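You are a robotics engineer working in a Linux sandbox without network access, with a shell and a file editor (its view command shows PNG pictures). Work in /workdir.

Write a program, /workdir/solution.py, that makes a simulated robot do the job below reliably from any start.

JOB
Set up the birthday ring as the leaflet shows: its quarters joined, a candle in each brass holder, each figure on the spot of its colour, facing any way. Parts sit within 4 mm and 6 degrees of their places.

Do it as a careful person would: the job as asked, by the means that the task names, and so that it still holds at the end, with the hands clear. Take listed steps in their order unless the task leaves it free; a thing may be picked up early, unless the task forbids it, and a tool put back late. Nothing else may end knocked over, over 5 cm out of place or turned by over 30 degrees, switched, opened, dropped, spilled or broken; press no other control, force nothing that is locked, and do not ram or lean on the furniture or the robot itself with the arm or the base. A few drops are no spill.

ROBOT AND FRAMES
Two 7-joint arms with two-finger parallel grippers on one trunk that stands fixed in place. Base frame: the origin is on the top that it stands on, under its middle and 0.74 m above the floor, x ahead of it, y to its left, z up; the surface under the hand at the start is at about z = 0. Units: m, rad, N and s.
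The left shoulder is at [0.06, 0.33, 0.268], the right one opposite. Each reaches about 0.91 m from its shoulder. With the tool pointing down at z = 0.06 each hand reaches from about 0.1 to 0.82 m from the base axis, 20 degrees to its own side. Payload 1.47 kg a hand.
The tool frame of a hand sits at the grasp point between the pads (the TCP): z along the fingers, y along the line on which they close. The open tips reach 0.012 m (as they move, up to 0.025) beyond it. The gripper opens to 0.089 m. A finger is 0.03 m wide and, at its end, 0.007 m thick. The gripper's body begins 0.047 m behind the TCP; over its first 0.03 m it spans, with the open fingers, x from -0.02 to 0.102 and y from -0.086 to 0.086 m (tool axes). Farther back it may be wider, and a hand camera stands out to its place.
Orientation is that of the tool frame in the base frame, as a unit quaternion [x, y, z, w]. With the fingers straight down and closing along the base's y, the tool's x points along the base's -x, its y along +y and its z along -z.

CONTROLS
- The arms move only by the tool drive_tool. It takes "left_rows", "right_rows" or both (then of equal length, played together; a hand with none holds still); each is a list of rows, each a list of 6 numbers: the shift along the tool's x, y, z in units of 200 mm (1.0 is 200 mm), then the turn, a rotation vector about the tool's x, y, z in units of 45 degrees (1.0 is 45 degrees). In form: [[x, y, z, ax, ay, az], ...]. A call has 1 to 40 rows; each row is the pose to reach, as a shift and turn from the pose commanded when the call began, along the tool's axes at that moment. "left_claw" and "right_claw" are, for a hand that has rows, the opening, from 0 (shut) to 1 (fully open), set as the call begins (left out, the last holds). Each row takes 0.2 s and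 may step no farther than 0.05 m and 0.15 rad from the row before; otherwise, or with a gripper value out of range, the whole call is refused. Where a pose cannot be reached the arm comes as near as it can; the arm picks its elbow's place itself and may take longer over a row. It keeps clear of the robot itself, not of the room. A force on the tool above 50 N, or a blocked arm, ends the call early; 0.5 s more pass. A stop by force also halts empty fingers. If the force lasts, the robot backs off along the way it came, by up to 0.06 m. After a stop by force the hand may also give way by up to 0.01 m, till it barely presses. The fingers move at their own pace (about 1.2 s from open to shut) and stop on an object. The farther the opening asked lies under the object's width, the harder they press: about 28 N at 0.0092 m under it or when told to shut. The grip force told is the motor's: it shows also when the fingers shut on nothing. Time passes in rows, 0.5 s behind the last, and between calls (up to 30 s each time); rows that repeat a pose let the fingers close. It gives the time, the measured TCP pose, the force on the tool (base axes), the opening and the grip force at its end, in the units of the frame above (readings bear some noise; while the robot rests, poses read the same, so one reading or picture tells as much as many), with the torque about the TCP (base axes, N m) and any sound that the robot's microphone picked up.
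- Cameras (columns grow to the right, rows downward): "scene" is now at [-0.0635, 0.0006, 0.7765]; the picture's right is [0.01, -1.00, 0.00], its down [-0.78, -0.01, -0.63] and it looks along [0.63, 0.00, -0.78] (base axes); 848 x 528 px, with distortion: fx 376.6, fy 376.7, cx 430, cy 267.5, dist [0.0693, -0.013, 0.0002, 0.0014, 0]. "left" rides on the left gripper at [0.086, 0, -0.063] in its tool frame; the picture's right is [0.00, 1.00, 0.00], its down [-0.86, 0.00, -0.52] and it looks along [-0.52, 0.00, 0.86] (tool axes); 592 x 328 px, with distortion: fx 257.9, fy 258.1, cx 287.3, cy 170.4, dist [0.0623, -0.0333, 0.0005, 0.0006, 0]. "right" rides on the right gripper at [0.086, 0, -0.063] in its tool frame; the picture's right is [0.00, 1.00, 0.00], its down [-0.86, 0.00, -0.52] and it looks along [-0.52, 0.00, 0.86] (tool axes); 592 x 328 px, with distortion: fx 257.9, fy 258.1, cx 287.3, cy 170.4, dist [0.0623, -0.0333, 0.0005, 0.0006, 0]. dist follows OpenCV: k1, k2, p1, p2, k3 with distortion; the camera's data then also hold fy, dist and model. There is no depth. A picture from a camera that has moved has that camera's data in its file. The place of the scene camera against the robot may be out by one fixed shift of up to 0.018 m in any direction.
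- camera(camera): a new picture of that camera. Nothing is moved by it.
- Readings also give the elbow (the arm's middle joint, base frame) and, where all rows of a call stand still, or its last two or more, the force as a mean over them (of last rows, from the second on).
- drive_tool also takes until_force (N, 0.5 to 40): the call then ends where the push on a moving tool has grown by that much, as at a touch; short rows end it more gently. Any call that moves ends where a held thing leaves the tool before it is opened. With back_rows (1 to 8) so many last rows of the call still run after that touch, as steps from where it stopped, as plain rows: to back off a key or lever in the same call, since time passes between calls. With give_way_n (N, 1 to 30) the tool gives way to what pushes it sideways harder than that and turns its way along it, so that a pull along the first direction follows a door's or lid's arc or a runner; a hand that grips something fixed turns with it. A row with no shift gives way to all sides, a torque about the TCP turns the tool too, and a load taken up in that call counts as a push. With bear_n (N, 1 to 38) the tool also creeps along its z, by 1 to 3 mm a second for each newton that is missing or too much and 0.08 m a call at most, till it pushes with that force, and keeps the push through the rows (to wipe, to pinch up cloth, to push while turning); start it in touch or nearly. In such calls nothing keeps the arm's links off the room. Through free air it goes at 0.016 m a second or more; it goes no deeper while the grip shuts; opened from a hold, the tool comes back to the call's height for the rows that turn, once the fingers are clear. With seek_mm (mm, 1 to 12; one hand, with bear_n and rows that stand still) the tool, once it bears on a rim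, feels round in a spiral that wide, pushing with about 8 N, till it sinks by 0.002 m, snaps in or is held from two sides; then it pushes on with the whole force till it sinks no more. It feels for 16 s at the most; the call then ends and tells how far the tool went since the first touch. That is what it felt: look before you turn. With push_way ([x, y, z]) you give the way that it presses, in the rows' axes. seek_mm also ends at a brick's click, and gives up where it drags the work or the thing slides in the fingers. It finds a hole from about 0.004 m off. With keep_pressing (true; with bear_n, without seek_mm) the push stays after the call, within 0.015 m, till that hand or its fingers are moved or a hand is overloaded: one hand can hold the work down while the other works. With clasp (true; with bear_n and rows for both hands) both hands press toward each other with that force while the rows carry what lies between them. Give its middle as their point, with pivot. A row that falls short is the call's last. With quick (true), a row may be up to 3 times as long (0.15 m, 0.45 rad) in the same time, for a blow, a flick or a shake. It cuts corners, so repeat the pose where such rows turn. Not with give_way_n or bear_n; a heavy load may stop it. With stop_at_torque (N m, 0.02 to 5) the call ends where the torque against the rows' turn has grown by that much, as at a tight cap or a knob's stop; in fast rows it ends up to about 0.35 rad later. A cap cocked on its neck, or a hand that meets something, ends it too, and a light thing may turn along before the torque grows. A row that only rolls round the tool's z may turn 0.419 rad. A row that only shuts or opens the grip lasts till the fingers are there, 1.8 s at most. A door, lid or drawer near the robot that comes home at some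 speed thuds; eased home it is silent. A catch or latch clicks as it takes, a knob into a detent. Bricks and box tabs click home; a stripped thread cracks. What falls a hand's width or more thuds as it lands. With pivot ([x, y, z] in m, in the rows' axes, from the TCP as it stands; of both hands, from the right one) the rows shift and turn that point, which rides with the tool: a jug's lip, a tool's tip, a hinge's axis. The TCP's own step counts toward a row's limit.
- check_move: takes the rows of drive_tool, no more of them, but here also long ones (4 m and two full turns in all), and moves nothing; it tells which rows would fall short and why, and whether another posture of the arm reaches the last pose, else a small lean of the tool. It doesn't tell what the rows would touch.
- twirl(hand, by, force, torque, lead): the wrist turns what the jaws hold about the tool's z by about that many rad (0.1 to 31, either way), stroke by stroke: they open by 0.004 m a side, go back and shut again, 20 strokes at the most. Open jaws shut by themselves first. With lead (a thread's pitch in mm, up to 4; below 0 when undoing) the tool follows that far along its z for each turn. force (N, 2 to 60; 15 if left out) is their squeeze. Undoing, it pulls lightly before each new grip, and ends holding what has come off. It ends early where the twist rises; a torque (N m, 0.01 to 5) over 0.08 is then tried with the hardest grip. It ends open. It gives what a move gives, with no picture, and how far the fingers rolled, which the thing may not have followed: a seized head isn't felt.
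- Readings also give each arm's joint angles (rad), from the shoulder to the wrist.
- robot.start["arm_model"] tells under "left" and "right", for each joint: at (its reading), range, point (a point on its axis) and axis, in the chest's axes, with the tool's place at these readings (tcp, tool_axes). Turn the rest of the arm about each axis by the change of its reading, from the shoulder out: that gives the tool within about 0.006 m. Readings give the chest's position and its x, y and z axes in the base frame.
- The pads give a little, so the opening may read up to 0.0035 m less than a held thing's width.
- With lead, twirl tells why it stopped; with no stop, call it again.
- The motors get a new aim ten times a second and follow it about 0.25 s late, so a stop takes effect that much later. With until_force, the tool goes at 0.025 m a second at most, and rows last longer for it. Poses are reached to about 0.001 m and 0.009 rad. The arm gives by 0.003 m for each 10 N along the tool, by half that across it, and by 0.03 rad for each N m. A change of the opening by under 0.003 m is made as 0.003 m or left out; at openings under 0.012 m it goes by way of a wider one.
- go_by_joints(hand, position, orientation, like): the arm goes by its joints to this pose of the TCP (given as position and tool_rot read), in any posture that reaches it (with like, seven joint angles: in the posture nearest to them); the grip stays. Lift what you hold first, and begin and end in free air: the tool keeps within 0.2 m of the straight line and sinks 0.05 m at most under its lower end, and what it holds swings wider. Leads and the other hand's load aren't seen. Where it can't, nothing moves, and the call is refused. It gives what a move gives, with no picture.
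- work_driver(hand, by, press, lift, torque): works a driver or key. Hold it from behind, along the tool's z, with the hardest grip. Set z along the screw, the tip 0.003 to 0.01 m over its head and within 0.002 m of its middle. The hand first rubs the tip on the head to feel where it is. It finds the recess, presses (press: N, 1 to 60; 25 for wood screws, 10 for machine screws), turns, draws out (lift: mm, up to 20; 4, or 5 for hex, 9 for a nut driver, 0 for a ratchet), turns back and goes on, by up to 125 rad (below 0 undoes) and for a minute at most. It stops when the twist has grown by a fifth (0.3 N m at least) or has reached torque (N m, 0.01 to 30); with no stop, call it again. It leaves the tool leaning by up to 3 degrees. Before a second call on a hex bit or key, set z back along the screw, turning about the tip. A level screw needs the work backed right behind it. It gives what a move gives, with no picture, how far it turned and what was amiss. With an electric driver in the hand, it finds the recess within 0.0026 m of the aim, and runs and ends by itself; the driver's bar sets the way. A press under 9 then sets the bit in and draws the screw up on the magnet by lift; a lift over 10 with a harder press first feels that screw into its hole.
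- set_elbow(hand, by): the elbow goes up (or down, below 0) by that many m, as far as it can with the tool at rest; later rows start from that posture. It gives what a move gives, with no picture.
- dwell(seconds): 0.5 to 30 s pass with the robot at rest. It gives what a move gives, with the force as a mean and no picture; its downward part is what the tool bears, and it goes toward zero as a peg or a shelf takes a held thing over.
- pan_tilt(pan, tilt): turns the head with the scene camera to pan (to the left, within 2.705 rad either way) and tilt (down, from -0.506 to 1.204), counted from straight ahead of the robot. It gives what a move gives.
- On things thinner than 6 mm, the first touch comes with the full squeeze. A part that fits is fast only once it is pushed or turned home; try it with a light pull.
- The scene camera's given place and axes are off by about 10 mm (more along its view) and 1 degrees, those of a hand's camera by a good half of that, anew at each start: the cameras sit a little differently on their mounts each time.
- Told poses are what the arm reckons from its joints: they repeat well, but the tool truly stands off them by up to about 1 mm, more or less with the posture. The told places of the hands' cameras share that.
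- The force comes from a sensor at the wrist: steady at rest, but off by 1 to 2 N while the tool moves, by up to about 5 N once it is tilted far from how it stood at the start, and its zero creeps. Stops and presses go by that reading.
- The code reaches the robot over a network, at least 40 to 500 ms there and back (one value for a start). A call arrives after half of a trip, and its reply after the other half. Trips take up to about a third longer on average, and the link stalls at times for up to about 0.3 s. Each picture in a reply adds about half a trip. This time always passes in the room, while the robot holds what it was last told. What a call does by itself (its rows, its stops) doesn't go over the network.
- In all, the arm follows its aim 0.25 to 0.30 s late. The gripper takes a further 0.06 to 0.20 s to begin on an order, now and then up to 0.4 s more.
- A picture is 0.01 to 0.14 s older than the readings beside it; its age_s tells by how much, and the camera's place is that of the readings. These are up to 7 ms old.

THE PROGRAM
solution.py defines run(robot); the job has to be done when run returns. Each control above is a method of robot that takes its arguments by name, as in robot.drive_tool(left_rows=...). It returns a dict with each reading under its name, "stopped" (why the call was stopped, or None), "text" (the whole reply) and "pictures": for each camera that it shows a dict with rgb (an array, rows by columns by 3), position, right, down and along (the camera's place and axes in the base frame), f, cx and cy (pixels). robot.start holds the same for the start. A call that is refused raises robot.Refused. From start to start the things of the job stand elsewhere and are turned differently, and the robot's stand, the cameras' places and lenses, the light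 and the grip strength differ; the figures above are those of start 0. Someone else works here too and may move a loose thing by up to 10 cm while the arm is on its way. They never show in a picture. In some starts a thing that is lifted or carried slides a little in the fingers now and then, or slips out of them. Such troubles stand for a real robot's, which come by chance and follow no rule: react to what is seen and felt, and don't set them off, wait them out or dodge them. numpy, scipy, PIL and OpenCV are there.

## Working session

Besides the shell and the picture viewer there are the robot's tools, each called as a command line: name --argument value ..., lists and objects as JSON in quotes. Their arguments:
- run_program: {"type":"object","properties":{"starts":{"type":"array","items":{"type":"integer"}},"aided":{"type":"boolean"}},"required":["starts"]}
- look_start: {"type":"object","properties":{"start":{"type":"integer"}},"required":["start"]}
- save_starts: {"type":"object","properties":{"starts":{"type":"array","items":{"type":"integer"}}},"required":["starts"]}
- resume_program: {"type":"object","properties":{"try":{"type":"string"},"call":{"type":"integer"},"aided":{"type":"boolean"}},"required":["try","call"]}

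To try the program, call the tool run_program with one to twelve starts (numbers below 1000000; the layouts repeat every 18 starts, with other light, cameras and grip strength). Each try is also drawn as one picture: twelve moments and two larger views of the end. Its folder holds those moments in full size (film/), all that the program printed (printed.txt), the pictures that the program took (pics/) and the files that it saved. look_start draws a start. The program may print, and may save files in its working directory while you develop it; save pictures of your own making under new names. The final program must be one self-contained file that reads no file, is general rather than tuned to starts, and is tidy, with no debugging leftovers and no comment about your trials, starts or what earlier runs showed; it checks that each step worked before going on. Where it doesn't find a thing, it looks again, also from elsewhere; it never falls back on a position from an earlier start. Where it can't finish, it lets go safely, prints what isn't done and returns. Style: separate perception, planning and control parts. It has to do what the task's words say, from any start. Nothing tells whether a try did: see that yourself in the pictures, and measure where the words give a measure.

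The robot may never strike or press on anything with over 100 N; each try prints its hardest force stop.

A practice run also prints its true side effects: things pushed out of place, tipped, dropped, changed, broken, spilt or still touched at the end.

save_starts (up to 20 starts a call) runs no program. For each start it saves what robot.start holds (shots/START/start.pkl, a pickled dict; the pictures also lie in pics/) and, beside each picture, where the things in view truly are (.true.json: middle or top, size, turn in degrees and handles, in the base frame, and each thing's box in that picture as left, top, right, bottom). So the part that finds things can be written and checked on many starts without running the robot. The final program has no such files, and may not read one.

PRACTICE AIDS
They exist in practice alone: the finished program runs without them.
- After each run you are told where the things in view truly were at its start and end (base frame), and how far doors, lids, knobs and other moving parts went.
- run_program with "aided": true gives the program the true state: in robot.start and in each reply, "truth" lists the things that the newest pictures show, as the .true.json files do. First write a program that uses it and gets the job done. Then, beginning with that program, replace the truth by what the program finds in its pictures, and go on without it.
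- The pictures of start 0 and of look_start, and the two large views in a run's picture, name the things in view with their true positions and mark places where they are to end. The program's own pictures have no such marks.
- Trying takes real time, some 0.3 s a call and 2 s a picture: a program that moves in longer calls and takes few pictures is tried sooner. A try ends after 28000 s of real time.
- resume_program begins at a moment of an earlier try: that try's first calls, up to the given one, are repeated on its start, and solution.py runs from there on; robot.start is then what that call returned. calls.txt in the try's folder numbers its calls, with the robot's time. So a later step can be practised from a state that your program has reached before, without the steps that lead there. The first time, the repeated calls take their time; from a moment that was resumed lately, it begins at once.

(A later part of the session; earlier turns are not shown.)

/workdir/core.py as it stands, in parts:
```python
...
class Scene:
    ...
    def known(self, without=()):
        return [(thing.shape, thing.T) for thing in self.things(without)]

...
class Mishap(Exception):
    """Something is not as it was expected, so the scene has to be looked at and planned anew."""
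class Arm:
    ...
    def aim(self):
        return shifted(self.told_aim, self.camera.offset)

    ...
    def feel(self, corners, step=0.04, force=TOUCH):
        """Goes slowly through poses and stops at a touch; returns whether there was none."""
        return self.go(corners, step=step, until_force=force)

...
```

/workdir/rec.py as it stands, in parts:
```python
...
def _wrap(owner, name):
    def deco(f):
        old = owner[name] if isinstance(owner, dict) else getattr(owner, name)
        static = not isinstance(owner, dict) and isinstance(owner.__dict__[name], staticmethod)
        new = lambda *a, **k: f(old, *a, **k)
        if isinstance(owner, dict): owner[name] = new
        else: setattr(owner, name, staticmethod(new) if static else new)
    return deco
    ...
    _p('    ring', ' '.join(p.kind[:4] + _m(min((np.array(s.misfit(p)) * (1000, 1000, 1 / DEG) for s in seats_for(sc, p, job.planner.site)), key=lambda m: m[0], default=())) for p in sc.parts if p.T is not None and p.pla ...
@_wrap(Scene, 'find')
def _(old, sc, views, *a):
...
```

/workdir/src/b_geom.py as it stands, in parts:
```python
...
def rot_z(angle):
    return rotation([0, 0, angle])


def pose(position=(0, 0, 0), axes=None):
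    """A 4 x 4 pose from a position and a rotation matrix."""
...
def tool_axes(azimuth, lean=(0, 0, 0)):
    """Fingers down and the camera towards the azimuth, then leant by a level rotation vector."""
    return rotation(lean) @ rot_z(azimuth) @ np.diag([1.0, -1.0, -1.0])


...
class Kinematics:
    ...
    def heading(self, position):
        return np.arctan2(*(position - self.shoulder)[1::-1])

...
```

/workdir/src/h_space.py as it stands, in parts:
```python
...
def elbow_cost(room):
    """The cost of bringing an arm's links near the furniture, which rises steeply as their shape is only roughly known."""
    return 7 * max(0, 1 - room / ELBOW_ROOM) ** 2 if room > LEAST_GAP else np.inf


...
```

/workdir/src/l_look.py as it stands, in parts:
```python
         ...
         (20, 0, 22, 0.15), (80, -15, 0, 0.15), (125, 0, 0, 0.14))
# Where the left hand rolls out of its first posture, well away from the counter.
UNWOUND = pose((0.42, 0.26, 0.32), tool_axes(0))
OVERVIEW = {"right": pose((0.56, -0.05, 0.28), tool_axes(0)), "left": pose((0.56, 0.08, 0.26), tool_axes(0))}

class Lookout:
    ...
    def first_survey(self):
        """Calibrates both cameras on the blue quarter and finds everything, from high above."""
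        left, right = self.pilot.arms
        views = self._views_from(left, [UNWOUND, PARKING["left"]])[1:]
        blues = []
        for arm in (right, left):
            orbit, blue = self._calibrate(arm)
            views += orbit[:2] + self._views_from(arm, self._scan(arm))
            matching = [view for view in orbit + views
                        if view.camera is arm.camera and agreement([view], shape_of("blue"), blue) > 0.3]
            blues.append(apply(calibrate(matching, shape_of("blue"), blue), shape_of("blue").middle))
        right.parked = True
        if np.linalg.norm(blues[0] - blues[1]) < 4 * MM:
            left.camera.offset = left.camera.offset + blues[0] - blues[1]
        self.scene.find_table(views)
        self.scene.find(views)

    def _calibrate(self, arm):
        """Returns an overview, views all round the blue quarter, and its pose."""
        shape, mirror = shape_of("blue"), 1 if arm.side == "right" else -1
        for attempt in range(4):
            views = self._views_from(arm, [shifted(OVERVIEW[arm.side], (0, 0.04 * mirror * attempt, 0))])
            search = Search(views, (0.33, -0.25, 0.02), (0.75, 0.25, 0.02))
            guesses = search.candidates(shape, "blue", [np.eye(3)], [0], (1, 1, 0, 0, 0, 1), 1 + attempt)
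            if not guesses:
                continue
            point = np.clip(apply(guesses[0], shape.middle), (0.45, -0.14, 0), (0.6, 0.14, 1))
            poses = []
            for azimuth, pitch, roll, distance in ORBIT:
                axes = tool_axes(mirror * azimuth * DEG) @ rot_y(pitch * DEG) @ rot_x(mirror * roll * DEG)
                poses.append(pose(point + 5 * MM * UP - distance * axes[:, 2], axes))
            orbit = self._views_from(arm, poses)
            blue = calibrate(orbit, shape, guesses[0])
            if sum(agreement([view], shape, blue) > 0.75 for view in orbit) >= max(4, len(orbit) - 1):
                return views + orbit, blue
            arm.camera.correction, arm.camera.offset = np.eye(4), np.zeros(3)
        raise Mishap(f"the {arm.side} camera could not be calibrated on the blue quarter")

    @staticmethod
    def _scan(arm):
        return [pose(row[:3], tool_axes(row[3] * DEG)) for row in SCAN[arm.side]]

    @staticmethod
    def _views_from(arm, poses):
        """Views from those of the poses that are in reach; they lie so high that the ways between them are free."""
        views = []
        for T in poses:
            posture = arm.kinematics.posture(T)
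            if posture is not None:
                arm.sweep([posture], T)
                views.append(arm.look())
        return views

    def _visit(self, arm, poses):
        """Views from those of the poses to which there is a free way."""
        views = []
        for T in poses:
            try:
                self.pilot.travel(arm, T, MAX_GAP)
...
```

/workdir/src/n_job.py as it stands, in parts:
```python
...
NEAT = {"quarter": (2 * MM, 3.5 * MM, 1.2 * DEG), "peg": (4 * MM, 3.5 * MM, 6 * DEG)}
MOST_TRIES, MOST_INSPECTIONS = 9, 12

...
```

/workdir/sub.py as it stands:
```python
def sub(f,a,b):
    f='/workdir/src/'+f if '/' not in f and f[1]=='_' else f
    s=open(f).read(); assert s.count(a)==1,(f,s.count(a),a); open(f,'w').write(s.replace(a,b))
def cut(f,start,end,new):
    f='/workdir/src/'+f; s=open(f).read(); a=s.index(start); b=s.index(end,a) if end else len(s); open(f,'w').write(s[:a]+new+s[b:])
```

```bash
cd /workdir && grep -c slipped runs/01[1-6]*/printed.txt; python - <<'E'
from sub import *
sub('src/l_look.py','''        left, right = self.pilot.arms
        views = self._views_from(left, [UNWOUND''','''        left, right = self.pilot.arms
        self._leave_counter(left)
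        views = self._views_from(left, [UNWOUND''')
sub('src/l_look.py','''    def _calibrate(self, arm):''','''    @staticmethod
    def _leave_counter(arm):
        """Feels a hand that starts out to the left straight up and across to the table; higher after a touch."""
        for height in (0.45, 0.5, 0.55):
            if arm.aim[1, 3] < TABLE_SIDE:
                return
            arm.feel([pose(np.r_[arm.aim[:2, 3], height], arm.aim[:3, :3])])
            turn = rot_z(-arm.kinematics.heading(arm.aim[:3, 3]))
            arm.feel([pose((0.34, 0.32, height), turn @ arm.aim[:3, :3])])
        if arm.aim[1, 3] > TABLE_SIDE:
            raise Mishap("the left hand finds no way from the counter to the table")

    def _calibrate(self, arm):''')
sub('src/l_look.py','''# Where the left hand rolls out of its first posture, well away from the counter.
UNWOUND = pose((0.42, 0.26, 0.32), tool_axes(0))
''','''# Beyond this y the left hand is near the things on the counter; it rolls out of its first posture well away from them.
TABLE_SIDE, UNWOUND = 0.44, pose((0.42, 0.26, 0.32), tool_axes(0))
''')
sub('src/n_job.py','MOST_TRIES, MOST_INSPECTIONS = 9, 12','MOST_TRIES, MOST_INSPECTIONS = 12, 12')
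sub('src/h_space.py','''"""The cost of bringing an arm's links near the furniture, which rises steeply as their shape is only roughly known."""''','''"""The cost of bringing an arm's links near the furniture; it is steep, as their shape is only roughly known."""''')
E
cat src/d_view.py
```

```text
runs/011_start14/printed.txt:2
runs/011_start17/printed.txt:1
runs/012_start12/printed.txt:0
runs/012_start13/printed.txt:0
runs/012_start7/printed.txt:0
runs/012_start9/printed.txt:0
runs/013_start19/printed.txt:0
runs/013_start22/printed.txt:0
runs/013_start23/printed.txt:0
runs/013_start24/printed.txt:0
runs/013_start28/printed.txt:0
runs/013_start31/printed.txt:0
runs/014_start25/printed.txt:0
runs/014_start27/printed.txt:0
runs/014_start30/printed.txt:0
runs/014_start34/printed.txt:0
runs/014_start40/printed.txt:0
runs/014_start46/printed.txt:0
runs/015_start25/printed.txt:0
runs/016_start38/printed.txt:3
runs/016_start52/printed.txt:0
TABLE_RGB = np.array([118.0, 148.0, 120.0])
LEVELS = 64


def colour_features(rgb):
    """Two log colour ratios and the log brightness."""
    logs = np.log(np.asarray(rgb, np.float32) + 12)
    return np.stack([logs[..., 0] - logs[..., 1], logs[..., 2] - logs[..., 1], logs.mean(-1)], -1)


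@lru_cache(maxsize=None)
def colour_table():
    """For every colour code, how well it fits each material (0 to 1)."""
    levels = (np.arange(LEVELS) + 0.5) * 320 / LEVELS
    features = colour_features(np.stack(np.meshgrid(levels, levels, levels, indexing="ij"), -1))
    features = features.reshape(-1, 3)
    density = np.zeros((len(features), len(MATERIALS)), np.float32)
    for material, mean, spread in COLOURS:
        root = np.zeros((3, 3))
        root[np.tril_indices(3)] = np.array(spread) / 1000
        distance = (((features - np.array(mean) / 1000) @ np.linalg.inv(root).T) ** 2).sum(1)
        density[:, MATERIAL[material]] += (1 + distance / 10) ** -6.5 / np.prod(np.diag(root))
    ranked = np.sort(density, axis=1)
    rival = np.where(density == ranked[:, -1:], ranked[:, -2:-1], ranked[:, -1:])
    return density / (density + 0.3 * rival + 0.05)


def colour_codes(rgb):
    level = np.clip(rgb * (LEVELS / 320), 0, LEVELS - 1).astype(np.int32)
    return (level[..., 0] * LEVELS + level[..., 1]) * LEVELS + level[..., 2]


def table_gain(rgb):
    """Channel gains that give the green table top its standard colour; None if little is seen."""
    small = cv2.blur(rgb, (5, 5))[::4, ::4].reshape(-1, 3)
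    features, standard = colour_features(small), colour_features(TABLE_RGB)
    green = -(features[:, 0] + features[:, 1]) / 2
    table = ((green > 0.09) & (green < 0.32) & (np.abs(features[:, 0] - features[:, 1]) < 0.28)
             & (features[:, 2] > standard[2] - 0.6))
    return TABLE_RGB / np.median(small[table], axis=0) if table.mean() > 0.02 else None


class Camera:
    """A hand camera's corrections: its place on the mount, its arm's offset and its colours."""

    def __init__(self):
        self.mounts = []
        self.correction = np.eye(4)
        self.offset = np.zeros(3)
        self.gain = np.ones(3)

    @property
    def mount(self):
        """The camera's told pose in the tool frame, as a mean that is free of the readings' noise."""
        mean = np.mean(self.mounts, axis=0)
        return pose(mean[:3, 3], Rotation.from_matrix(mean[:3, :3]).as_matrix())


class View:
    """An undistorted, colour-balanced picture with the poses of its camera and of the hand."""

    def __init__(self, picture, camera, tool, gap):
        self.camera, self.gap = camera, gap
        axes = np.array([picture["right"], picture["down"], picture["along"]]).T
        self.told = pose(picture["position"], Rotation.from_matrix(axes).as_matrix())
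        camera.mounts.append(inverse(tool) @ self.told)
        self.told_tool = self.told @ inverse(camera.mount)
        self.focal = np.float32([picture["f"], picture.get("fy", picture["f"])])
        self.centre = np.float32([picture["cx"], picture["cy"]])
        matrix = np.diag([*self.focal, 1])
        matrix[:2, 2] = self.centre
        rgb = np.asarray(picture["rgb"], np.float32)
        self.size = np.int16(rgb.shape[1::-1])
        maps = cv2.initUndistortRectifyMap(matrix, np.array(picture.get("dist", np.zeros(5))),
                                           None, matrix, self.size.tolist(), cv2.CV_32FC1)
        rgb = cv2.remap(rgb, *maps, cv2.INTER_CUBIC)
        gain = table_gain(np.maximum(rgb, 0))
        if gain is not None:
            camera.gain = gain
        self.rgb = cv2.GaussianBlur(np.maximum(rgb * camera.gain, 0).astype(np.float32), (0, 0), 0.6)
        self.codes = colour_codes(self.rgb)
        self.valid = ((maps[0] > 2) & (maps[0] < self.size[0] - 3)
                      & (maps[1] > 2) & (maps[1] < self.size[1] - 3))
        self.valid[[0, -1]] = self.valid[:, [0, -1]] = False

    @property
    def T(self):
        return shifted(self.told @ self.camera.correction, self.camera.offset)

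    @property
    def tool(self):
        return shifted(self.told_tool, self.camera.offset)

    @property
    def fingers(self):
        return hand_shape(round(self.gap / MM), True), self.tool

    def project(self, points):
        """Pixels and depths of points in the base frame."""
        T = self.T.astype(points.dtype)
        local = (points - T[:3, 3]) @ T[:3, :3]
        depth = np.maximum(local[..., 2], 1e-3)
        return local[..., :2] / depth[..., None] * self.focal + self.centre, depth

    def pixels(self, points):
        """Row and column of each point; what lies outside goes to the border, which isn't valid."""
        uv = np.clip(self.project(points)[0] + 0.5, 0, self.size - 1).astype(np.int32)
        return uv[..., 1], uv[..., 0]

    def shows(self, point):
        return self.valid[self.pixels(point)] and not self.hidden(point[None], ())[0]

    def would_frame(self, tool, point):
        """Whether a point would lie well inside the picture with the hand at another pose."""
        uv, depth = self.project(apply(self.tool @ inverse(tool), point))
        return depth > 0.05 and (np.abs(uv / self.size - 0.5) < 0.38).all()

    def cover(self, shape, T, grow=0):
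        """The mask of the pixels that a shape covers."""
        mask = np.zeros(self.valid.shape, np.uint8)
        local, near = inverse(self.T) @ T, 0.02
        for corners in shape.solid_corners:
            corners = apply(local, corners)
            front, back = corners[corners[:, 2] >= near, None], corners[corners[:, 2] < near]
            if len(front):
                cuts = front + (back - front) * (front[..., 2:] - near) / (front - back)[..., 2:]
                points = np.concatenate([front[:, 0], cuts.reshape(-1, 3)])
                uv = points[:, :2] / points[:, 2:] * self.focal + self.centre
                cv2.fillConvexPoly(mask, cv2.convexHull(uv.round().astype(np.int32)), 1)
        return cv2.dilate(mask, np.ones((2 * grow + 1,) * 2, np.uint8)) > 0

    def explained(self, shape, T):
        """The pixels on and beside a shape that show one of its colours."""
        fits = colour_table()[:, np.unique(shape.materials)].max(1)[self.codes] > 0.2
        return self.cover(shape, T, 2) & (cv2.dilate(fits.astype(np.uint8), np.ones((3, 3), np.uint8)) > 0)

    def cast(self, points, things):
        """What the rays to points meet first, of the (shape, pose) pairs: its depth in ray lengths and its material."""
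        origin = self.T[:3, 3]
        rays = points - origin
        depths, materials = np.full(len(points), np.inf), np.full(len(points), MATERIAL["table"])
        for shape, T in [self.fingers, *things]:
            towards = apply(T, shape.middle) - origin
            near = np.flatnonzero(np.linalg.norm(np.cross(unit(rays), towards), axis=1) < shape.radius)
            if len(near):
                depth, material = shape.cast(apply(inverse(T), origin), rays[near] @ T[:3, :3])
                first = depth < depths[near]
                depths[near[first]], materials[near[first]] = depth[first], material[first]
        return depths, materials

    def hidden(self, points, occluders):
        """Which points lie behind the fingers or behind one of the other (shape, pose) pairs."""
        return self.cast(points, occluders)[0] < 0.995


# =============================================================================
# Perception: fitting a shape's outline to the edges in the pictures
# =============================================================================

EDGE_BIAS = 0.5


@dataclass
class Outline:
    """Points on a shape's visible outline, in its own frame, with the material just inside."""
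    points: np.ndarray
    tangents: np.ndarray
    materials: np.ndarray


def visible_outline(view, shape, T, occluders, most=260):
    origin = apply(inverse(T), view.T[:3, 3])
    rays = shape.edge_points - origin
    first, second = shape.edge_normals
    rim = ((first * rays).sum(1) * (second * rays).sum(1) < 0) & (
        shape.edge_materials != MATERIAL["hole"]) & view.valid[view.pixels(apply(T, shape.edge_points))]
    rim = np.flatnonzero(rim)
    rim = rim[::1 + len(rim) // (2 * most)]
    rays, tangents, materials = rays[rim], shape.edge_tangents[rim], shape.edge_materials[rim]
    outward = np.cross(rays, tangents)
    sense = np.sign((outward * (first + second)[rim]).sum(1, keepdims=True))
    step = unit(outward) * sense * np.linalg.norm(rays, axis=1, keepdims=True) / view.focal[0]
    keep = np.ones(len(rim), bool)
    for offset in (-1.8, -0.3, 0.3, 1.8):
        keep &= (shape.cast(origin, rays + offset * step)[1] == materials) == (offset < 0)
    for offset in (-2, 2):
        keep &= ~view.hidden(apply(T, origin + rays + offset * step), occluders)
    return Outline(shape.edge_points[rim][keep], (tangents * sense)[keep], materials[keep])


def match_outline(view, outline, T, reach):
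    """Finds the picture's edge across each outline point, within reach pixels.

    Returns the points, the pixels that each moves per metre of shift, the
    pixels by which it should move, and how surely its edge was found.
    """
    points = apply(T, outline.points)
    uv, depth = view.project(points)
    plane = unit(np.cross(points - view.T[:3, 3], outline.tangents @ T[:3, :3].T))
    across = plane @ view.T[:3, :2]
    gradient = plane * (view.focal[0] / depth / np.linalg.norm(across, axis=1))[:, None]
    offsets = np.arange(-reach - 2, reach + 2.1, 0.5)
    grid = (uv[:, None] + unit(across)[:, None] * offsets[:, None]).astype(np.float32)
    rgb = cv2.remap(view.rgb, grid[..., 0], grid[..., 1], cv2.INTER_LINEAR,
                    borderMode=cv2.BORDER_REPLICATE)
    own = colour_table()[colour_codes(rgb), outline.materials[:, None]]
    before, after = rgb[:, 2:-6], rgb[:, 6:-2]
    contrast = np.linalg.norm((colour_features(after) - colour_features(before)) * (1, 1, 0.45), axis=2)
    inside, outside = np.maximum(own[:, :-8], own[:, 1:-7]), np.minimum(own[:, 8:], own[:, 7:-1])
    evidence = np.sqrt(contrast) * np.sqrt(inside) * (1.15 - outside)
    best = (evidence * (1 - 0.35 * (offsets[4:-4] / reach) ** 2)).argmax(1)
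    rows = np.arange(len(best))
    window = rgb[rows[:, None], best[:, None] + np.arange(9)]
    change = window[:, 7:].mean(1) - window[:, :2].mean(1)
    slope = np.maximum(np.einsum("nkc,nc->nk", np.diff(window, axis=1), change), 0) ** 2
    fine = (slope * (np.arange(8) - 3.5)).sum(1) / (slope.sum(1) + 1e-9) * 0.5
    return points, gradient, offsets[4:-4][best] + fine, np.clip(evidence[rows, best] / 0.4 - 0.3, 0, 1)


def edge_equations(view, outline, T, reach, about):
    """Weighted rows (shift, turn about a point) and targets that move an outline onto its edges.

    Blur lets a whole outline seem a little wider or narrower, so that share is taken out.
    """
    points, gradient, miss, sureness = match_outline(view, outline, T, reach)
    weight = np.sqrt(sureness / (1 + (miss / (0.3 * reach)) ** 2) / (1 + len(points) / 60)) / 0.35
    rows = np.c_[gradient, np.cross(points - about, gradient), miss]
    share = 1 - (1 + (weight ** 2).sum() * EDGE_BIAS ** 2) ** -0.5
    rows = (rows - share * (weight ** 2 @ rows) / ((weight ** 2).sum() + 1e-9)) * weight[:, None]
    return rows[:, :6], rows[:, 6]


def fit_pose(views, shape, T, sigma, frame=None, occluders=(), reaches=(6, 4, 2.5, 1.5)):
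    """The pose that fits the outline best.

    sigma tells how far T may be off: three shifts and three turns in the given
    frame (by default the base's axes at the shape's middle).
    """
    frame = pose(apply(T, shape.middle)) if frame is None else frame
    axes, about = np.kron(np.eye(2), frame[:3, :3]), frame[:3, 3]
    prior, moved = np.diag(1 / np.array(sigma) ** 2), np.zeros(6)
    for reach in reaches:
        outlines = [visible_outline(view, shape, T, occluders) for view in views]
        seen = [pair for pair in zip(views, outlines) if len(pair[1].points) > 5]
        for _ in range(2 if seen else 0):
            rows, targets = map(np.concatenate, zip(*[
                edge_equations(view, outline, T, reach, about) for view, outline in seen]))
            rows = rows @ axes
            step = np.linalg.solve(rows.T @ rows + prior, rows.T @ targets - prior @ moved)
            moved += step
            shift, turn = np.split(axes @ step, 2)
            T, about = shifted(turned(T, turn, about), shift), about + shift
    return T


def colour_match(views, shape, T, occluders=(), absent=False):
    """The share of a shape's visible area that has the right colour, and that area in whole views.

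    With absent, the right colour is that of what lies behind the shape.
    """
    pick = slice(None, None, 1 + len(shape.face_points) // 500)
    local, materials = shape.face_points[pick], shape.face_materials[pick]
    points, right, visible, whole = apply(T, local), 0, 0, 1e-9
    for view in views:
        origin = apply(inverse(T), view.T[:3, 3])
        facing = (unit(origin - local) * shape.face_normals[pick]).sum(1)
        rows, columns = view.pixels(points)
        whole += facing.clip(0).sum() / len(views)
        seen = np.flatnonzero((facing > 0.1) & view.valid[rows, columns] & (materials != MATERIAL["hole"]))
        if len(seen) >= 8:
            seen = seen[(shape.cast(origin, local[seen] - origin)[0] > 0.998)
                        & ~view.hidden(points[seen], occluders)]
            wanted = view.cast(points[seen], occluders)[1] if absent else materials[seen]
            right += facing[seen] @ colour_table()[view.codes[rows[seen], columns[seen]], wanted]
            visible += facing[seen].sum()
    return right / (visible + 1.0), visible / whole


def edge_match(views, shape, T, occluders):
    """The share of a shape's visible outline that has an edge in the pictures."""
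    found, length = 0, 3.0
    for view in views:
        outline = visible_outline(view, shape, T, occluders)
        if len(outline.points):
            _, _, miss, sureness = match_outline(view, outline, T, 3)
            found += (sureness / (1 + (miss / 1.5) ** 4)).sum()
            length += len(miss)
    return found / length


def agreement(views, shape, T, occluders=()):
    """How well the pictures bear out a pose, from 0 to 1: by its colours and by its edges."""
    return np.sqrt(colour_match(views, shape, T, occluders)[0] * edge_match(views, shape, T, occluders))


def absence(views, shape, T, occluders):
    """By how much the colours at a shape's place fit what lies behind it better than the shape."""
    return colour_match(views, shape, T, occluders, True)[0] - colour_match(views, shape, T, occluders)[0]


def fit_held(view, shape, held, slack, occluders):
    """A held part's pose in the tool frame, or None.

    One picture hardly tells a shift along its line of sight, so the part is taken
    to have sunk or turned in the fingers only where it clearly is not as expected;
    slack tells how far it may have sunk.
    """
    closing = view.tool[:3, 1]
    level = unit(np.cross(closing, UP))
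    pinch = pose(apply(view.tool, (0, 0, 0.018)), np.c_[level, closing, np.cross(level, closing)])
    expected = view.tool @ held

    def fit(start, aside, sink, turn):
        T = fit_pose([view], shape, start, (aside, 0.5 * MM, sink, 0.7 * DEG, turn, 1 * DEG),
                     pinch, occluders, (8, 5, 3, 2, 1.5))
        return agreement([view], shape, T, occluders), T, *difference(expected, T, pinch[:3, 3])

    score, T, shift, _ = fit(expected, 0.9 * MM, 0.4 * MM, 0.6 * DEG)
    if slack:
        score -= 0.06 * max(0, shift / MM - 1.5)
    if slack and score < 0.72:
        for share, degrees in itertools.product((0, 0.3, 0.6, 1), (0, -9, 9, -22, 22)):
            start = shifted(turned(expected, closing * degrees * DEG, pinch[:3, 3]), -share * slack * UP)
            other_score, other, shift, turn = fit(start, 0.1 * MM, slack / 4, 4 * DEG if degrees else 0.6 * DEG)
            other_score -= 0.03 + 0.002 * shift / MM + 0.003 * turn / DEG + 0.03 * bool(degrees)
            if other_score > score:
                score, T = other_score, other
    return inverse(view.tool) @ T if score > 0.34 else None
```

```bash
cd /workdir && cat src/e_search.py src/f_scene.py
```

```text
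# =============================================================================
# Perception: calibrating a camera and searching for things
# =============================================================================

def calibrate(views, shape, T):
    """Corrects the views' camera so that they agree on a shape that lies flat on the table."""
    camera = views[0].camera
    sigma = np.r_[0.05, 0.05, 1 * MM, 0.1 * DEG, 0.1 * DEG, 1, [0.01] * 3, [1.5 * DEG] * 3]
    for reach in (22, 14, 9, 6, 4, 2.5, 1.5, 1.5):
        about, blocks, targets = apply(T, shape.middle), [], []
        for view in views:
            outline = visible_outline(view, shape, T, ())
            if len(outline.points) > 5:
                rows, misses = edge_equations(view, outline, T, reach, about)
                turn_rows = rows[:, 3:] + np.cross(about - view.T[:3, 3], rows[:, :3])
                blocks.append(np.c_[rows, -rows[:, :3] @ view.T[:3, :3], -turn_rows @ view.T[:3, :3]])
                targets.append(misses)
        if not blocks:
            break
        rows, targets = np.concatenate(blocks), np.concatenate(targets)
        state = np.r_[0, 0, about[2] - shape.middle[2], swing(UP, T[:3, 2]),
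                      camera.correction[:3, 3], rotation_vector(camera.correction[:3, :3])]
        step = np.linalg.solve(rows.T @ rows + np.diag(sigma ** -2), rows.T @ targets - state / sigma ** 2)
        T = shifted(turned(T, step[3:6], about), step[:3])
        camera.correction = camera.correction @ pose(step[6:9], rotation(step[9:]))
    error = UP * (apply(T, shape.middle)[2] - shape.middle[2])
    camera.offset = camera.offset - error
    return shifted(T, -error)


class Search:
    """Finds shapes by their colours in a set of views, in pixels that nothing known explains."""

    def __init__(self, views, low, high, known=(), cell=6 * MM):
        self.views = views
        self.random = np.random.default_rng(len(views))
        self.seen = [view.valid & ~view.cover(*view.fingers, 3) for view in views]
        self.free = [seen.copy() for seen in self.seen]
        grids = np.meshgrid(*[np.arange(a, b + cell / 2, cell) for a, b in zip(low, high)])
        self.voxels = np.stack(grids, -1).reshape(-1, 3).astype(np.float32)
        self.spots = [np.ravel_multi_index(view.pixels(self.voxels), view.valid.shape) for view in views]
        for shape, T in known:
            self.explain(shape, T)

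    def explain(self, shape, T):
        for view, free in zip(self.views, self.free):
            printed = shape is shape_of("leaflet")
            free &= ~(view.cover(shape, T, 2) if printed else view.explained(shape, T))

    def voxel_scores(self, material):
        """For each voxel, the share of the views that show the material's colour there."""
        fits = np.ascontiguousarray(colour_table()[:, MATERIAL[material]])
        total, count = 0, 1
        for view, seen, free, spots in zip(self.views, self.seen, self.free, self.spots):
            total = total + (fits[view.codes] * free).ravel()[spots]
            count = count + (0.4 * seen + 0.6 * free).ravel()[spots]
        return total / count

    def peaks(self, material, count, apart):
        scores, peaks = self.voxel_scores(material), []
        order = np.argsort(-scores)[:20000]
        order = order[scores[order] > 0.4 * scores[order[0]]]
        while len(order) and len(peaks) < count:
            peaks.append(self.voxels[order[0]])
            order = order[np.linalg.norm(self.voxels[order, :2] - peaks[-1][:2], axis=1) > apart]
        return np.array(peaks).reshape(-1, 3)

    def scores(self, shape, poses, samples):
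        """For many poses at once: the pixels that show the shape's colours, less those that don't."""
        pick = np.linspace(0, len(shape.face_points) - 1, samples).astype(int)
        pick = pick[shape.face_materials[pick] != MATERIAL["hole"]]
        turns = poses[:, :3, :3].transpose(0, 2, 1).astype(np.float32)
        points = shape.face_points[pick].astype(np.float32) @ turns + np.float32(poses[:, None, :3, 3])
        normals = shape.face_normals[pick].astype(np.float32) @ turns
        total = 0
        for view, free in zip(self.views, self.free):
            rays = np.float32(view.T[:3, 3]) - points
            facing = np.maximum(np.einsum("pnk,pnk->pn", normals, rays), 0)
            facing *= np.maximum(np.einsum("pnk,pnk->pn", rays, rays), 0.15 ** 2) ** -1.5
            at = view.pixels(points)
            fits = colour_table()[view.codes[at], shape.face_materials[pick]]
            total = total + (facing * free[at] * (fits - 0.3)).sum(1)
        return total / len(pick)

    def guesses(self, shape, material, peaks, attitude, levels, count):
        """Random resting poses that put a point of the material on a peak of its colour."""
        own = self.random.choice(shape.face_points[shape.face_materials == MATERIAL[material]], count)
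        most = np.pi / 3 if shape is shape_of("leaflet") else np.pi
        yaws = Rotation.from_rotvec(np.outer(self.random.uniform(-most, most, count), UP))
        poses = np.tile(np.eye(4), (count, 1, 1))
        poses[:, :3, :3] = yaws.as_matrix() @ attitude
        poses[:, :3, 3] = self.random.choice(peaks, count) - yaws.apply(own @ attitude.T)
        lowest = poses[:, 2, 3] + (shape.corners @ attitude[2]).min()
        level = np.array(levels)[np.abs(lowest[:, None] - levels).argmin(1)]
        poses[:, 2, 3] += level - lowest
        return poses

    def climb(self, shape, poses, freedom):
        """Improves each pose by random steps that grow smaller."""
        tries = 14
        for size in 0.72 ** np.arange(9):
            steps = self.random.normal(size=(len(poses), tries, 6)) * freedom * size
            steps[:, 0] = 0
            steps = steps.reshape(-1, 6)
            trials = np.repeat(poses, tries, axis=0)
            middles = trials[:, :3, :3] @ shape.middle + trials[:, :3, 3]
            turns = Rotation.from_rotvec(steps[:, 3:] * 0.012 / shape.radius).as_matrix()
            trials[:, :3, :3] = turns @ trials[:, :3, :3]
            trials[:, :3, 3] = middles + steps[:, :3] * 0.006 - trials[:, :3, :3] @ shape.middle
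            scores = self.scores(shape, trials, 110).reshape(-1, tries)
            poses = trials.reshape(-1, tries, 4, 4)[np.arange(len(poses)), scores.argmax(1)]
        return poses, scores.max(1)

    def candidates(self, shape, material, attitudes, levels, freedom, effort, holes=()):
        """The likeliest poses: the two best in holes and in each attitude, unless they fall far behind."""
        peaks = self.peaks(material, 5 * effort, min(0.7 * shape.radius, 0.04))
        found = []
        if len(holes):
            poses = np.array([shifted(spin, hole) for hole in holes for spin in SPINS[:None if shape.sidedness else 1]])
            found += zip(*distinct(shape, poses, self.scores(shape, poses, 110), 2))
        for attitude in attitudes if len(peaks) else ():
            share = effort / (1 + len(attitudes))
            poses = self.guesses(shape, material, peaks, attitude, levels, int(4000 * share))
            poses, _ = distinct(shape, poses, self.scores(shape, poses, 50), int(4 + 24 * share))
            found += zip(*distinct(shape, *self.climb(shape, poses, np.array(freedom)), 2))
        found.sort(key=lambda pair: -pair[1])
        return [T for T, score in found[:3 + effort] if score >= min(found[0][1], 0.55 * found[0][1])]


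def distinct(shape, poses, scores, count):
    """The best poses that differ clearly from each other, and their scores."""
    probes = shape.middle + np.array([[0, 0, 1], [0, 0, -1], [shape.sidedness, 0, 0]]) * shape.radius
    places = probes @ poses[:, :3, :3].transpose(0, 2, 1) + poses[:, None, :3, 3]
    left, chosen = np.argsort(-scores), []
    while len(left) and len(chosen) < count:
        chosen.append(left[0])
        left = left[np.linalg.norm(places[left] - places[left[0]], axis=2).max(1) > 0.5 * shape.radius]
    return poses[chosen], scores[chosen]


# =============================================================================
# Perception: the scene
# =============================================================================

# The colour by which each kind is looked for; large and unmistakable things come first.
KEY_COLOURS = {"blue": "blue", "red": "red", "green": "green", "yellow": "yellow",
               "peg board": "board", "quarter board": "board", "house": "purple", "heart": "pink",
               "tree": "green", "boat": "blue", "four": "red", "lighthouse": "red", "fish": "orange",
               "star": "yellow", "candle": "wax", "holder": "brass"}
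WORK_AREA = np.array([[0.2, -0.46, 0.005], [0.8, 0.47, 0.085]])
FOUND = 0.55


def best_views(views, point, count):
    """The nearest views that show a point, from directions as different as can be had."""
    views = [view for view in views if view.shows(point)]
    rays = np.array([view.T[:3, 3] - point for view in views]).reshape(-1, 3)
    worth, chosen = 1 / np.linalg.norm(rays, axis=1), []
    while len(chosen) < min(count, len(views)):
        chosen.append(worth.argmax())
        worth *= np.minimum(1, np.linalg.norm(unit(rays) - unit(rays[chosen[-1]]), axis=1) / 0.5)
        worth[chosen] = -1
    return [views[index] for index in chosen]


class Scene:
    """Where the furniture and the parts are, as far as the pictures have shown."""

    def __init__(self):
        self.furniture = {name: Part(name) for name in FURNITURE}
        self.parts = [Part(kind) for kind in (*QUARTERS, *FIGURES, *["holder"] * 4, *["candle"] * 4)]

    def of_kind(self, kind):
        return [part for part in self.parts if part.kind == kind]

    def things(self, without=()):
        """All that is known to stand on the table or beside it."""
        return [thing for thing in (*self.furniture.values(), *self.parts)
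                if thing.T is not None and thing not in without and thing.kind != "table"]

    def lost(self):
        return [thing for thing in (*self.furniture.values(), *self.parts) if thing.T is None]

    def known(self, without=()):
        return [(thing.shape, thing.T) for thing in self.things(without)]

    def find_table(self, views):
        """The table from its green top, and with it the counter that stands beside it."""
        search = Search(views, (0.3, -0.6, 0), (0.95, 0.6, 0))
        green = search.voxels[search.voxel_scores("table") > 0.5]
        corner = np.percentile(green, 99.5, axis=0)
        T = fit_pose(views, shape_of("table"), pose(corner), (0.02, 0.02, 1e-5, 1e-5, 1e-5, 0.03),
                     pose(corner), self.known([self.furniture["counter"]]), (14, 8, 4, 2))
        self.furniture["table"].T = self.furniture["counter"].T = T

    def find_leaflet(self, views):
        """The leaflet's stand: first its front edge, then its place along that, which few views tell."""
        shape, others = shape_of("leaflet"), self.known()

        def best_fit(poses):
            fits = [fit_pose(views, shape, T, (0.02, 0.02, 1e-5, 1e-5, 1e-5, 0.1), None, others, (20, 12, 6, 3, 1.5))
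                    for T in poses]
            return max(((agreement(views, shape, T, others), T) for T in fits), key=lambda pair: pair[0])

        guesses = Search(views, *WORK_AREA, others).candidates(shape, "white", [np.eye(3)], [0], (3, 3, 0, 0, 0, 3), 3)
        if guesses:
            front = best_fit(guesses)[1]
            score, T = best_fit([front @ pose((0, 0.025 * step, 0)) for step in range(-5, 6)])
            self.furniture["leaflet"].score = score
            self.furniture["leaflet"].T = T if score > 0.45 else None

    def holes(self):
        """The floors of all holes that can take a peg or a candle."""
        things = [self.furniture["peg board"], *self.parts]
        return np.concatenate([apply(thing.T, HOLES[thing.kind]) for thing in things
                               if thing.T is not None and thing.kind in HOLES] + [NOWHERE])

    def seated(self, T):
        """Whether a part with this pose stands in a hole."""
        return tilt_of(T) < 20 * DEG and (np.linalg.norm(self.holes() - T[:3, 3], axis=1) < 5 * MM).any()

    def rests(self, thing, T):
        """Whether a pose neither floats nor sinks into what lies beneath it."""
        if thing.kind in (*FURNITURE, *QUARTERS) or self.seated(T):
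            return True
        points = apply(T, thing.shape.probes)
        gaps = [shape.distance(apply(inverse(where), points)) for shape, where in self.known([thing])]
        return abs(min([points[:, 2].min(), *gaps])) < 3.5 * MM

    def settle(self, part):
        """Corrects a figure's or a holder's height so that it rests on the level that it is near."""
        if part.kind not in (*QUARTERS, "candle"):
            levels = [RING_HEIGHT - PEG_LENGTH] if self.seated(part.T) else [0, BOARD_HEIGHT, RING_HEIGHT]
            sink = min(apply(part.T, part.shape.corners)[:, 2].min() - np.array(levels), key=abs)
            self.shift(part, shifted(part.T, -sink * (abs(sink) < 2.5 * MM) * UP))

    def riders(self, part):
        """The parts that stand in a part's holes."""
        holes = apply(part.T, HOLES.get(part.kind, NOWHERE))
        return [other for other in self.parts
                if other.T is not None and (np.linalg.norm(holes - other.T[:3, 3], axis=1) < 5 * MM).any()]

    def shift(self, part, T):
        """Gives a part a new pose; its riders go along."""
        for rider in self.riders(part):
            self.shift(rider, T @ inverse(part.T) @ rider.T)
        part.T = T

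    def update(self, views, parts=(), held=None):
        """Measures the ring's quarters and these parts anew; forgets and returns what the views belie."""
        resting = [part for part in self.parts if part.T is not None and part is not held]
        for part in resting:
            near = [view for view in views if np.linalg.norm(view.T[:3, 3] - part.middle) < 0.34]
            if part in parts or (part.placed and part.kind in QUARTERS):
                self.refit(part, best_views(near, part.middle, 5) if len(near) > 1 else near, part in parts)
            else:
                sight = near, part.shape, part.T, self.known([part])
                share, area = colour_match(*sight)
                if area > 0.35 and share < 0.42 and absence(*sight) > 0.2:
                    part.forget()
        return [part for part in resting if part.T is None]

    def refit(self, part, views, wanted):
        """Corrects a resting part's pose if the views show it, or forgets it if they belie it."""
        others, T = self.known([part]), part.T
        area = colour_match(views, part.shape, T, others)[1]
        if area < (0.06 if wanted else 0.4):
            return
        quarter, several = part.kind in QUARTERS, len(views) > 1
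        if several:
            height, tilt = 2 * MM, (1.5 if quarter else 4) * DEG
        elif tilt_of(T) < (1.5 if quarter or part.kind == "candle" else 5) * DEG:
            T = turned(T, swing(T[:3, 2], UP), part.middle)
            height, tilt = (1.5 if quarter else 0.3) * MM, (1 if part.kind == "candle" else 0.2) * DEG
        else:
            height, tilt = 0.5 * MM, 1.5 * DEG
        sigma = 3 * MM, 3 * MM, height, tilt, tilt, (2 if quarter else 8) * DEG
        fitted = fit_pose(views, part.shape, T, sigma, None, others, (7, 4, 2.5, 1.5))
        score = agreement(views, part.shape, fitted, others)
        if quarter and score < 0.65 and area > 0.2:
            wide = fit_pose(views, part.shape, T, sigma, None, others, (28, 20, 12, 7, 4, 2.5, 1.5))
            score, fitted = max((score, fitted), (agreement(views, part.shape, wide, others), wide),
                                key=lambda pair: pair[0])
        if score > 0.45:
            self.shift(part, fitted if part.shape.sidedness else aligned(part.T, fitted))
        elif area > 0.2 and (not part.placed or absence(views, part.shape, part.T, others) > -0.2):
            part.forget()

    def find(self, views, area=WORK_AREA):
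        """Searches the views for what is lost, the plain cases first; the rest is left without a pose."""
        if self.furniture["leaflet"].T is None:
            self.find_leaflet(views)
        things = [thing for thing in self.lost() if thing.kind in KEY_COLOURS]
        search = Search(views, *area, self.known())
        for effort, enough in ((1, 0.72), (2, 0.62), (3, FOUND)):
            for thing in sorted(things, key=lambda thing: list(KEY_COLOURS).index(thing.kind)):
                if thing.T is None:
                    score, T = self._best_candidate(search, thing, effort)
                    thing.score = score
                    if score > enough - 0.1 * (thing.kind in FURNITURE):
                        thing.T = T
                        search.explain(thing.shape, T)

    def _best_candidate(self, search, thing, effort):
        shape, flat, holes = thing.shape, np.eye(3), ()
        if thing.kind in FURNITURE:
            attitudes, levels, freedom = [flat], [0], (3, 3, 0, 0, 0, 3)
            sigma, reaches = (0.02, 0.02, 1e-5, 1e-5, 1e-5, 0.1), (20, 12, 6, 3, 1.5)
        elif thing.kind in QUARTERS:
            attitudes = [flat, rot_x(np.pi)] if effort > 2 else [flat]
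            levels, freedom = [0, 0.009], (1.5, 1.5, 0.3 * effort, 0.3 * effort, 0.3 * effort, 1.5)
            sigma, reaches = (0.01, 0.01, 0.005, 0.1, 0.1, 0.1), (12, 7, 4, 2.5, 1.5)
        else:
            tilts = {"holder": (77, 180), "candle": (90,)}.get(thing.kind, (95, -95))
            attitudes = [flat] + [rot_x(tilt * DEG) for tilt in tilts]
            holes, wobble = self.holes(), 1.2 if effort > 2 else 0.12
            levels, freedom = [0, 0.006, 0.009, 0.02], (1, 1, 0.4 * effort, wobble, wobble, 1.5)
            sigma, reaches = (0.004, 0.004, 0.004, 0.1, 0.1, 0.2), (6, 4, 2.5, 1.5)
        best, others = (0, None), self.known()
        for T in search.candidates(shape, KEY_COLOURS[thing.kind], attitudes, levels, freedom, effort, holes):
            views = best_views(search.views, apply(T, shape.middle), 6)
            T = fit_pose(views, shape, T, sigma, None, others, reaches)
            score = agreement(views, shape, T, others) * (1 if self.rests(thing, T) else 0.75)
            score *= 0.85 if tilt_of(T) > 150 * DEG else 1
            if score > best[0]:
                best = score, T
        return best
```

```bash
cd /workdir && cp -r src bak/src6 && python - <<'E'
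from sub import *
sub('src/f_scene.py','''            self.furniture["leaflet"].score = score
''','')
sub('src/f_scene.py','''                    thing.score = score
''','')
sub('rec.py','''@_wrap(Scene, 'find')''','''Part.score = 1
@_wrap(Scene, '_best_candidate')
def _(old, sc, search, thing, effort):
    r = old(sc, search, thing, effort); thing.score = r[0]; return r
@_wrap(Scene, 'find')''')
E
python build.py rec.py && python -c "import solution" && cat build.py
```

```text
"""python build.py [extra.py ...] [RUN:CALL] : concatenates src/*.py (and extras; RUN:CALL embeds a snapshot to resume from)"""
import sys,glob,pickle,base64
core=''.join(open(f).read() for f in sorted(glob.glob('/workdir/src/*.py')))
open('/workdir/core.py','w').write(core)
extra=''
for a in sys.argv[1:]:
    if ':' in a:
        run,call=a.split(':'); snaps=pickle.load(open(f'/workdir/runs/{run}/snaps.pkl','rb'))
        snap=[s for s in snaps if s['call']==int(call)][0]
        extra+=f"import base64\n_STATE = _pickle.loads(base64.b64decode({base64.b64encode(pickle.dumps(snap))!r}))\n"
    else: extra+=open(a).read()
open('/workdir/solution.py','w').write(core+extra)
```

run_program --starts '[915,54]'

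```text
start 915: the program ran to its end; ended at 9 s after 6 calls; force stops 0; side effects: coffee mill is still touched; picture: runs/019_start915/film.png
truly, at the start (base frame, m): blue ring quarter middle [0.473, -0.002, 0.01], turned -127.0 degrees; green ring quarter middle [0.669, -0.278, 0.019], turned 91.0 degrees; yellow ring quarter middle [0.474, -0.28, 0.019], turned 91.0 degrees; red ring quarter middle [0.562, -0.224, 0.019], turned -90.0 degrees; brass candle holder middle [0.671, 0.192, 0.021], turned 90.0 degrees; beeswax candle middle [0.449, 0.192, 0.05], turned 90.0 degrees; brass candle holder middle [0.671, 0.254, 0.021], turned 90.0 degrees; beeswax candle middle [0.449, 0.254, 0.05], turned 90.0 degrees; brass candle holder middle [0.671, 0.316, 0.021], turned 90.0 degrees; beeswax candle middle [0.449, 0.316, 0.05], turned 90.0 degrees; brass candle holder middle [0.641, 0.414, 0.015], turned -74.0 degrees; beeswax candle middle [0.449, 0.378, 0.05], turned 90.0 degrees; wooden number four middle [0.716, 0.222, 0.036], turned 109.0 degrees; wooden sailing boat middle [0.597, 0.192, 0.042], turned 90.0 degrees; wooden fish middle [0.443, 0.418, 0.026], turned -176.0 degrees; wooden lighthouse middle [0.597, 0.316, 0.044], turned 90.0 degrees
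truly, at the end (base frame, m): blue ring quarter middle [0.473, -0.002, 0.01], turned -127.0 degrees; green ring quarter middle [0.669, -0.278, 0.019], turned 91.0 degrees; yellow ring quarter middle [0.474, -0.28, 0.019], turned 91.0 degrees; red ring quarter middle [0.562, -0.224, 0.019], turned -90.0 degrees; brass candle holder middle [0.671, 0.192, 0.021], turned 90.0 degrees; beeswax candle middle [0.449, 0.192, 0.05], turned 90.0 degrees; brass candle holder middle [0.671, 0.254, 0.021], turned 90.0 degrees; beeswax candle middle [0.449, 0.254, 0.05], turned 90.0 degrees; brass candle holder middle [0.671, 0.316, 0.021], turned 90.0 degrees; beeswax candle middle [0.449, 0.316, 0.05], turned 90.0 degrees; brass candle holder middle [0.641, 0.414, 0.015], turned -74.0 degrees; beeswax candle middle [0.449, 0.378, 0.05], turned 90.0 degrees; wooden number four middle [0.716, 0.222, 0.036], turned 109.0 degrees; wooden sailing boat middle [0.597, 0.192, 0.042], turned 90.0 degrees; wooden fish middle [0.443, 0.418, 0.026], turned -176.0 degrees; wooden lighthouse middle [0.597, 0.316, 0.044], turned 90.0 degrees
Cannot go on: the left hand finds no way from the counter to the table.
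Traceback (most recent call last):
  File "solution.py", line 2588, in run
    try: _run(_R)
         ~~~~^^^^
  File "solution.py", line 2469, in run
    job.finish()
    ~~~~~~~~~~^^
  File "solution.py", line 2455, in finish
    self.pilot.park(arm)
    ~~~~~~~~~~~~~~~^^^^^
  File "solution.py", line 1978, in park
    self._travel(arm, PARKING[arm.side])
    ~~~~~~~~~~~~^^^^^^^^^^^^^^^^^^^^^^^^
  File "solution.py", line 1983, in _travel
    posture = around.posture(arm.kinematics, end) if posture is None else posture
              ~~~~~~~~~~~~~~^^^^^^^^^^^^^^^^^^^^^
  File "solution.py", line 1377, in posture
    if plain is None or self.elbow_room(kinematics, plain) >= ELBOW_ROOM:
                        ~~~~~~~~~~~~~~~^^^^^^^^^^^^^^^^^^^
  File "solution.py", line 1372, in elbow_room
    return min(self.measure_arm(kinematics, joints, {}).values())
ValueError: min() iterable argument is empty

7 calls, 0 pictures, 11s real, cpu 0s

start 54: the program ran to its end; ended at 1062 s after 576 calls; force stops 0; side effects: none; picture: runs/019_start54/film.png
truly, at the start (base frame, m): blue ring quarter middle [0.49, -0.002, 0.01], turned -138.0 degrees; green ring quarter middle [0.677, -0.265, 0.019], turned 94.0 degrees; yellow ring quarter middle [0.482, -0.277, 0.019], turned 94.0 degrees; red ring quarter middle [0.579, -0.271, 0.019], turned 94.0 degrees; brass candle holder middle [0.657, 0.177, 0.021], turned 88.0 degrees; beeswax candle middle [0.435, 0.185, 0.05], turned 88.0 degrees; brass candle holder middle [0.714, 0.277, 0.015], turned -156.0 degrees; beeswax candle middle [0.438, 0.247, 0.05], turned 88.0 degrees; brass candle holder middle [0.544, 0.416, 0.015], turned 75.0 degrees; beeswax candle middle [0.44, 0.309, 0.05], turned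 88.0 degrees; brass candle holder middle [0.686, 0.417, 0.015], turned -70.0 degrees; beeswax candle middle [0.442, 0.371, 0.05], turned 88.0 degrees; wooden number four middle [0.512, 0.244, 0.042], turned 88.0 degrees; wooden sailing boat middle [0.711, 0.228, 0.036], turned 83.0 degrees; wooden fish middle [0.516, 0.368, 0.032], turned 88.0 degrees; wooden lighthouse middle [0.478, 0.415, 0.038], turned -149.0 degrees
truly, at the end (base frame, m): blue ring quarter middle [0.588, 0.049, 0.01], turned -60.0 degrees; green ring quarter middle [0.552, -0.084, 0.01], turned -150.0 degrees; yellow ring quarter middle [0.417, -0.048, 0.01], turned 120.0 degrees; red ring quarter middle [0.453, 0.086, 0.01], turned 29.0 degrees; brass candle holder middle [0.599, 0.056, 0.022], turned 128.0 degrees; beeswax candle middle [0.598, 0.056, 0.067], turned 75.0 degrees; brass candle holder middle [0.447, 0.097, 0.022], turned 157.0 degrees; beeswax candle middle [0.448, 0.097, 0.067], turned 71.0 degrees; brass candle holder middle [0.406, -0.054, 0.022], turned 111.0 degrees; beeswax candle middle [0.407, -0.054, 0.067], turned 54.0 degrees; brass candle holder middle [0.557, -0.094, 0.022], turned -111.0 degrees; beeswax candle middle [0.557, -0.095, 0.067], turned 36.0 degrees; wooden number four middle [0.447, -0.094, 0.043], turned 136.0 degrees; wooden sailing boat middle [0.598, -0.054, 0.043], turned 150.0 degrees; wooden fish middle [0.503, -0.109, 0.033], turned 134.0 degrees; wooden lighthouse middle [0.559, 0.095, 0.045], turned 150.0 degrees
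Trouble: the green slipped out of the fingers.
Trouble: the fingers did not close on the holder as they should.
Trouble: the fingers did not close on the holder as they should.
Trouble: the fingers did not close on the holder as they should.
The birthday ring is set up.
577 calls, 171 pictures, 1791s real, cpu 77s
```

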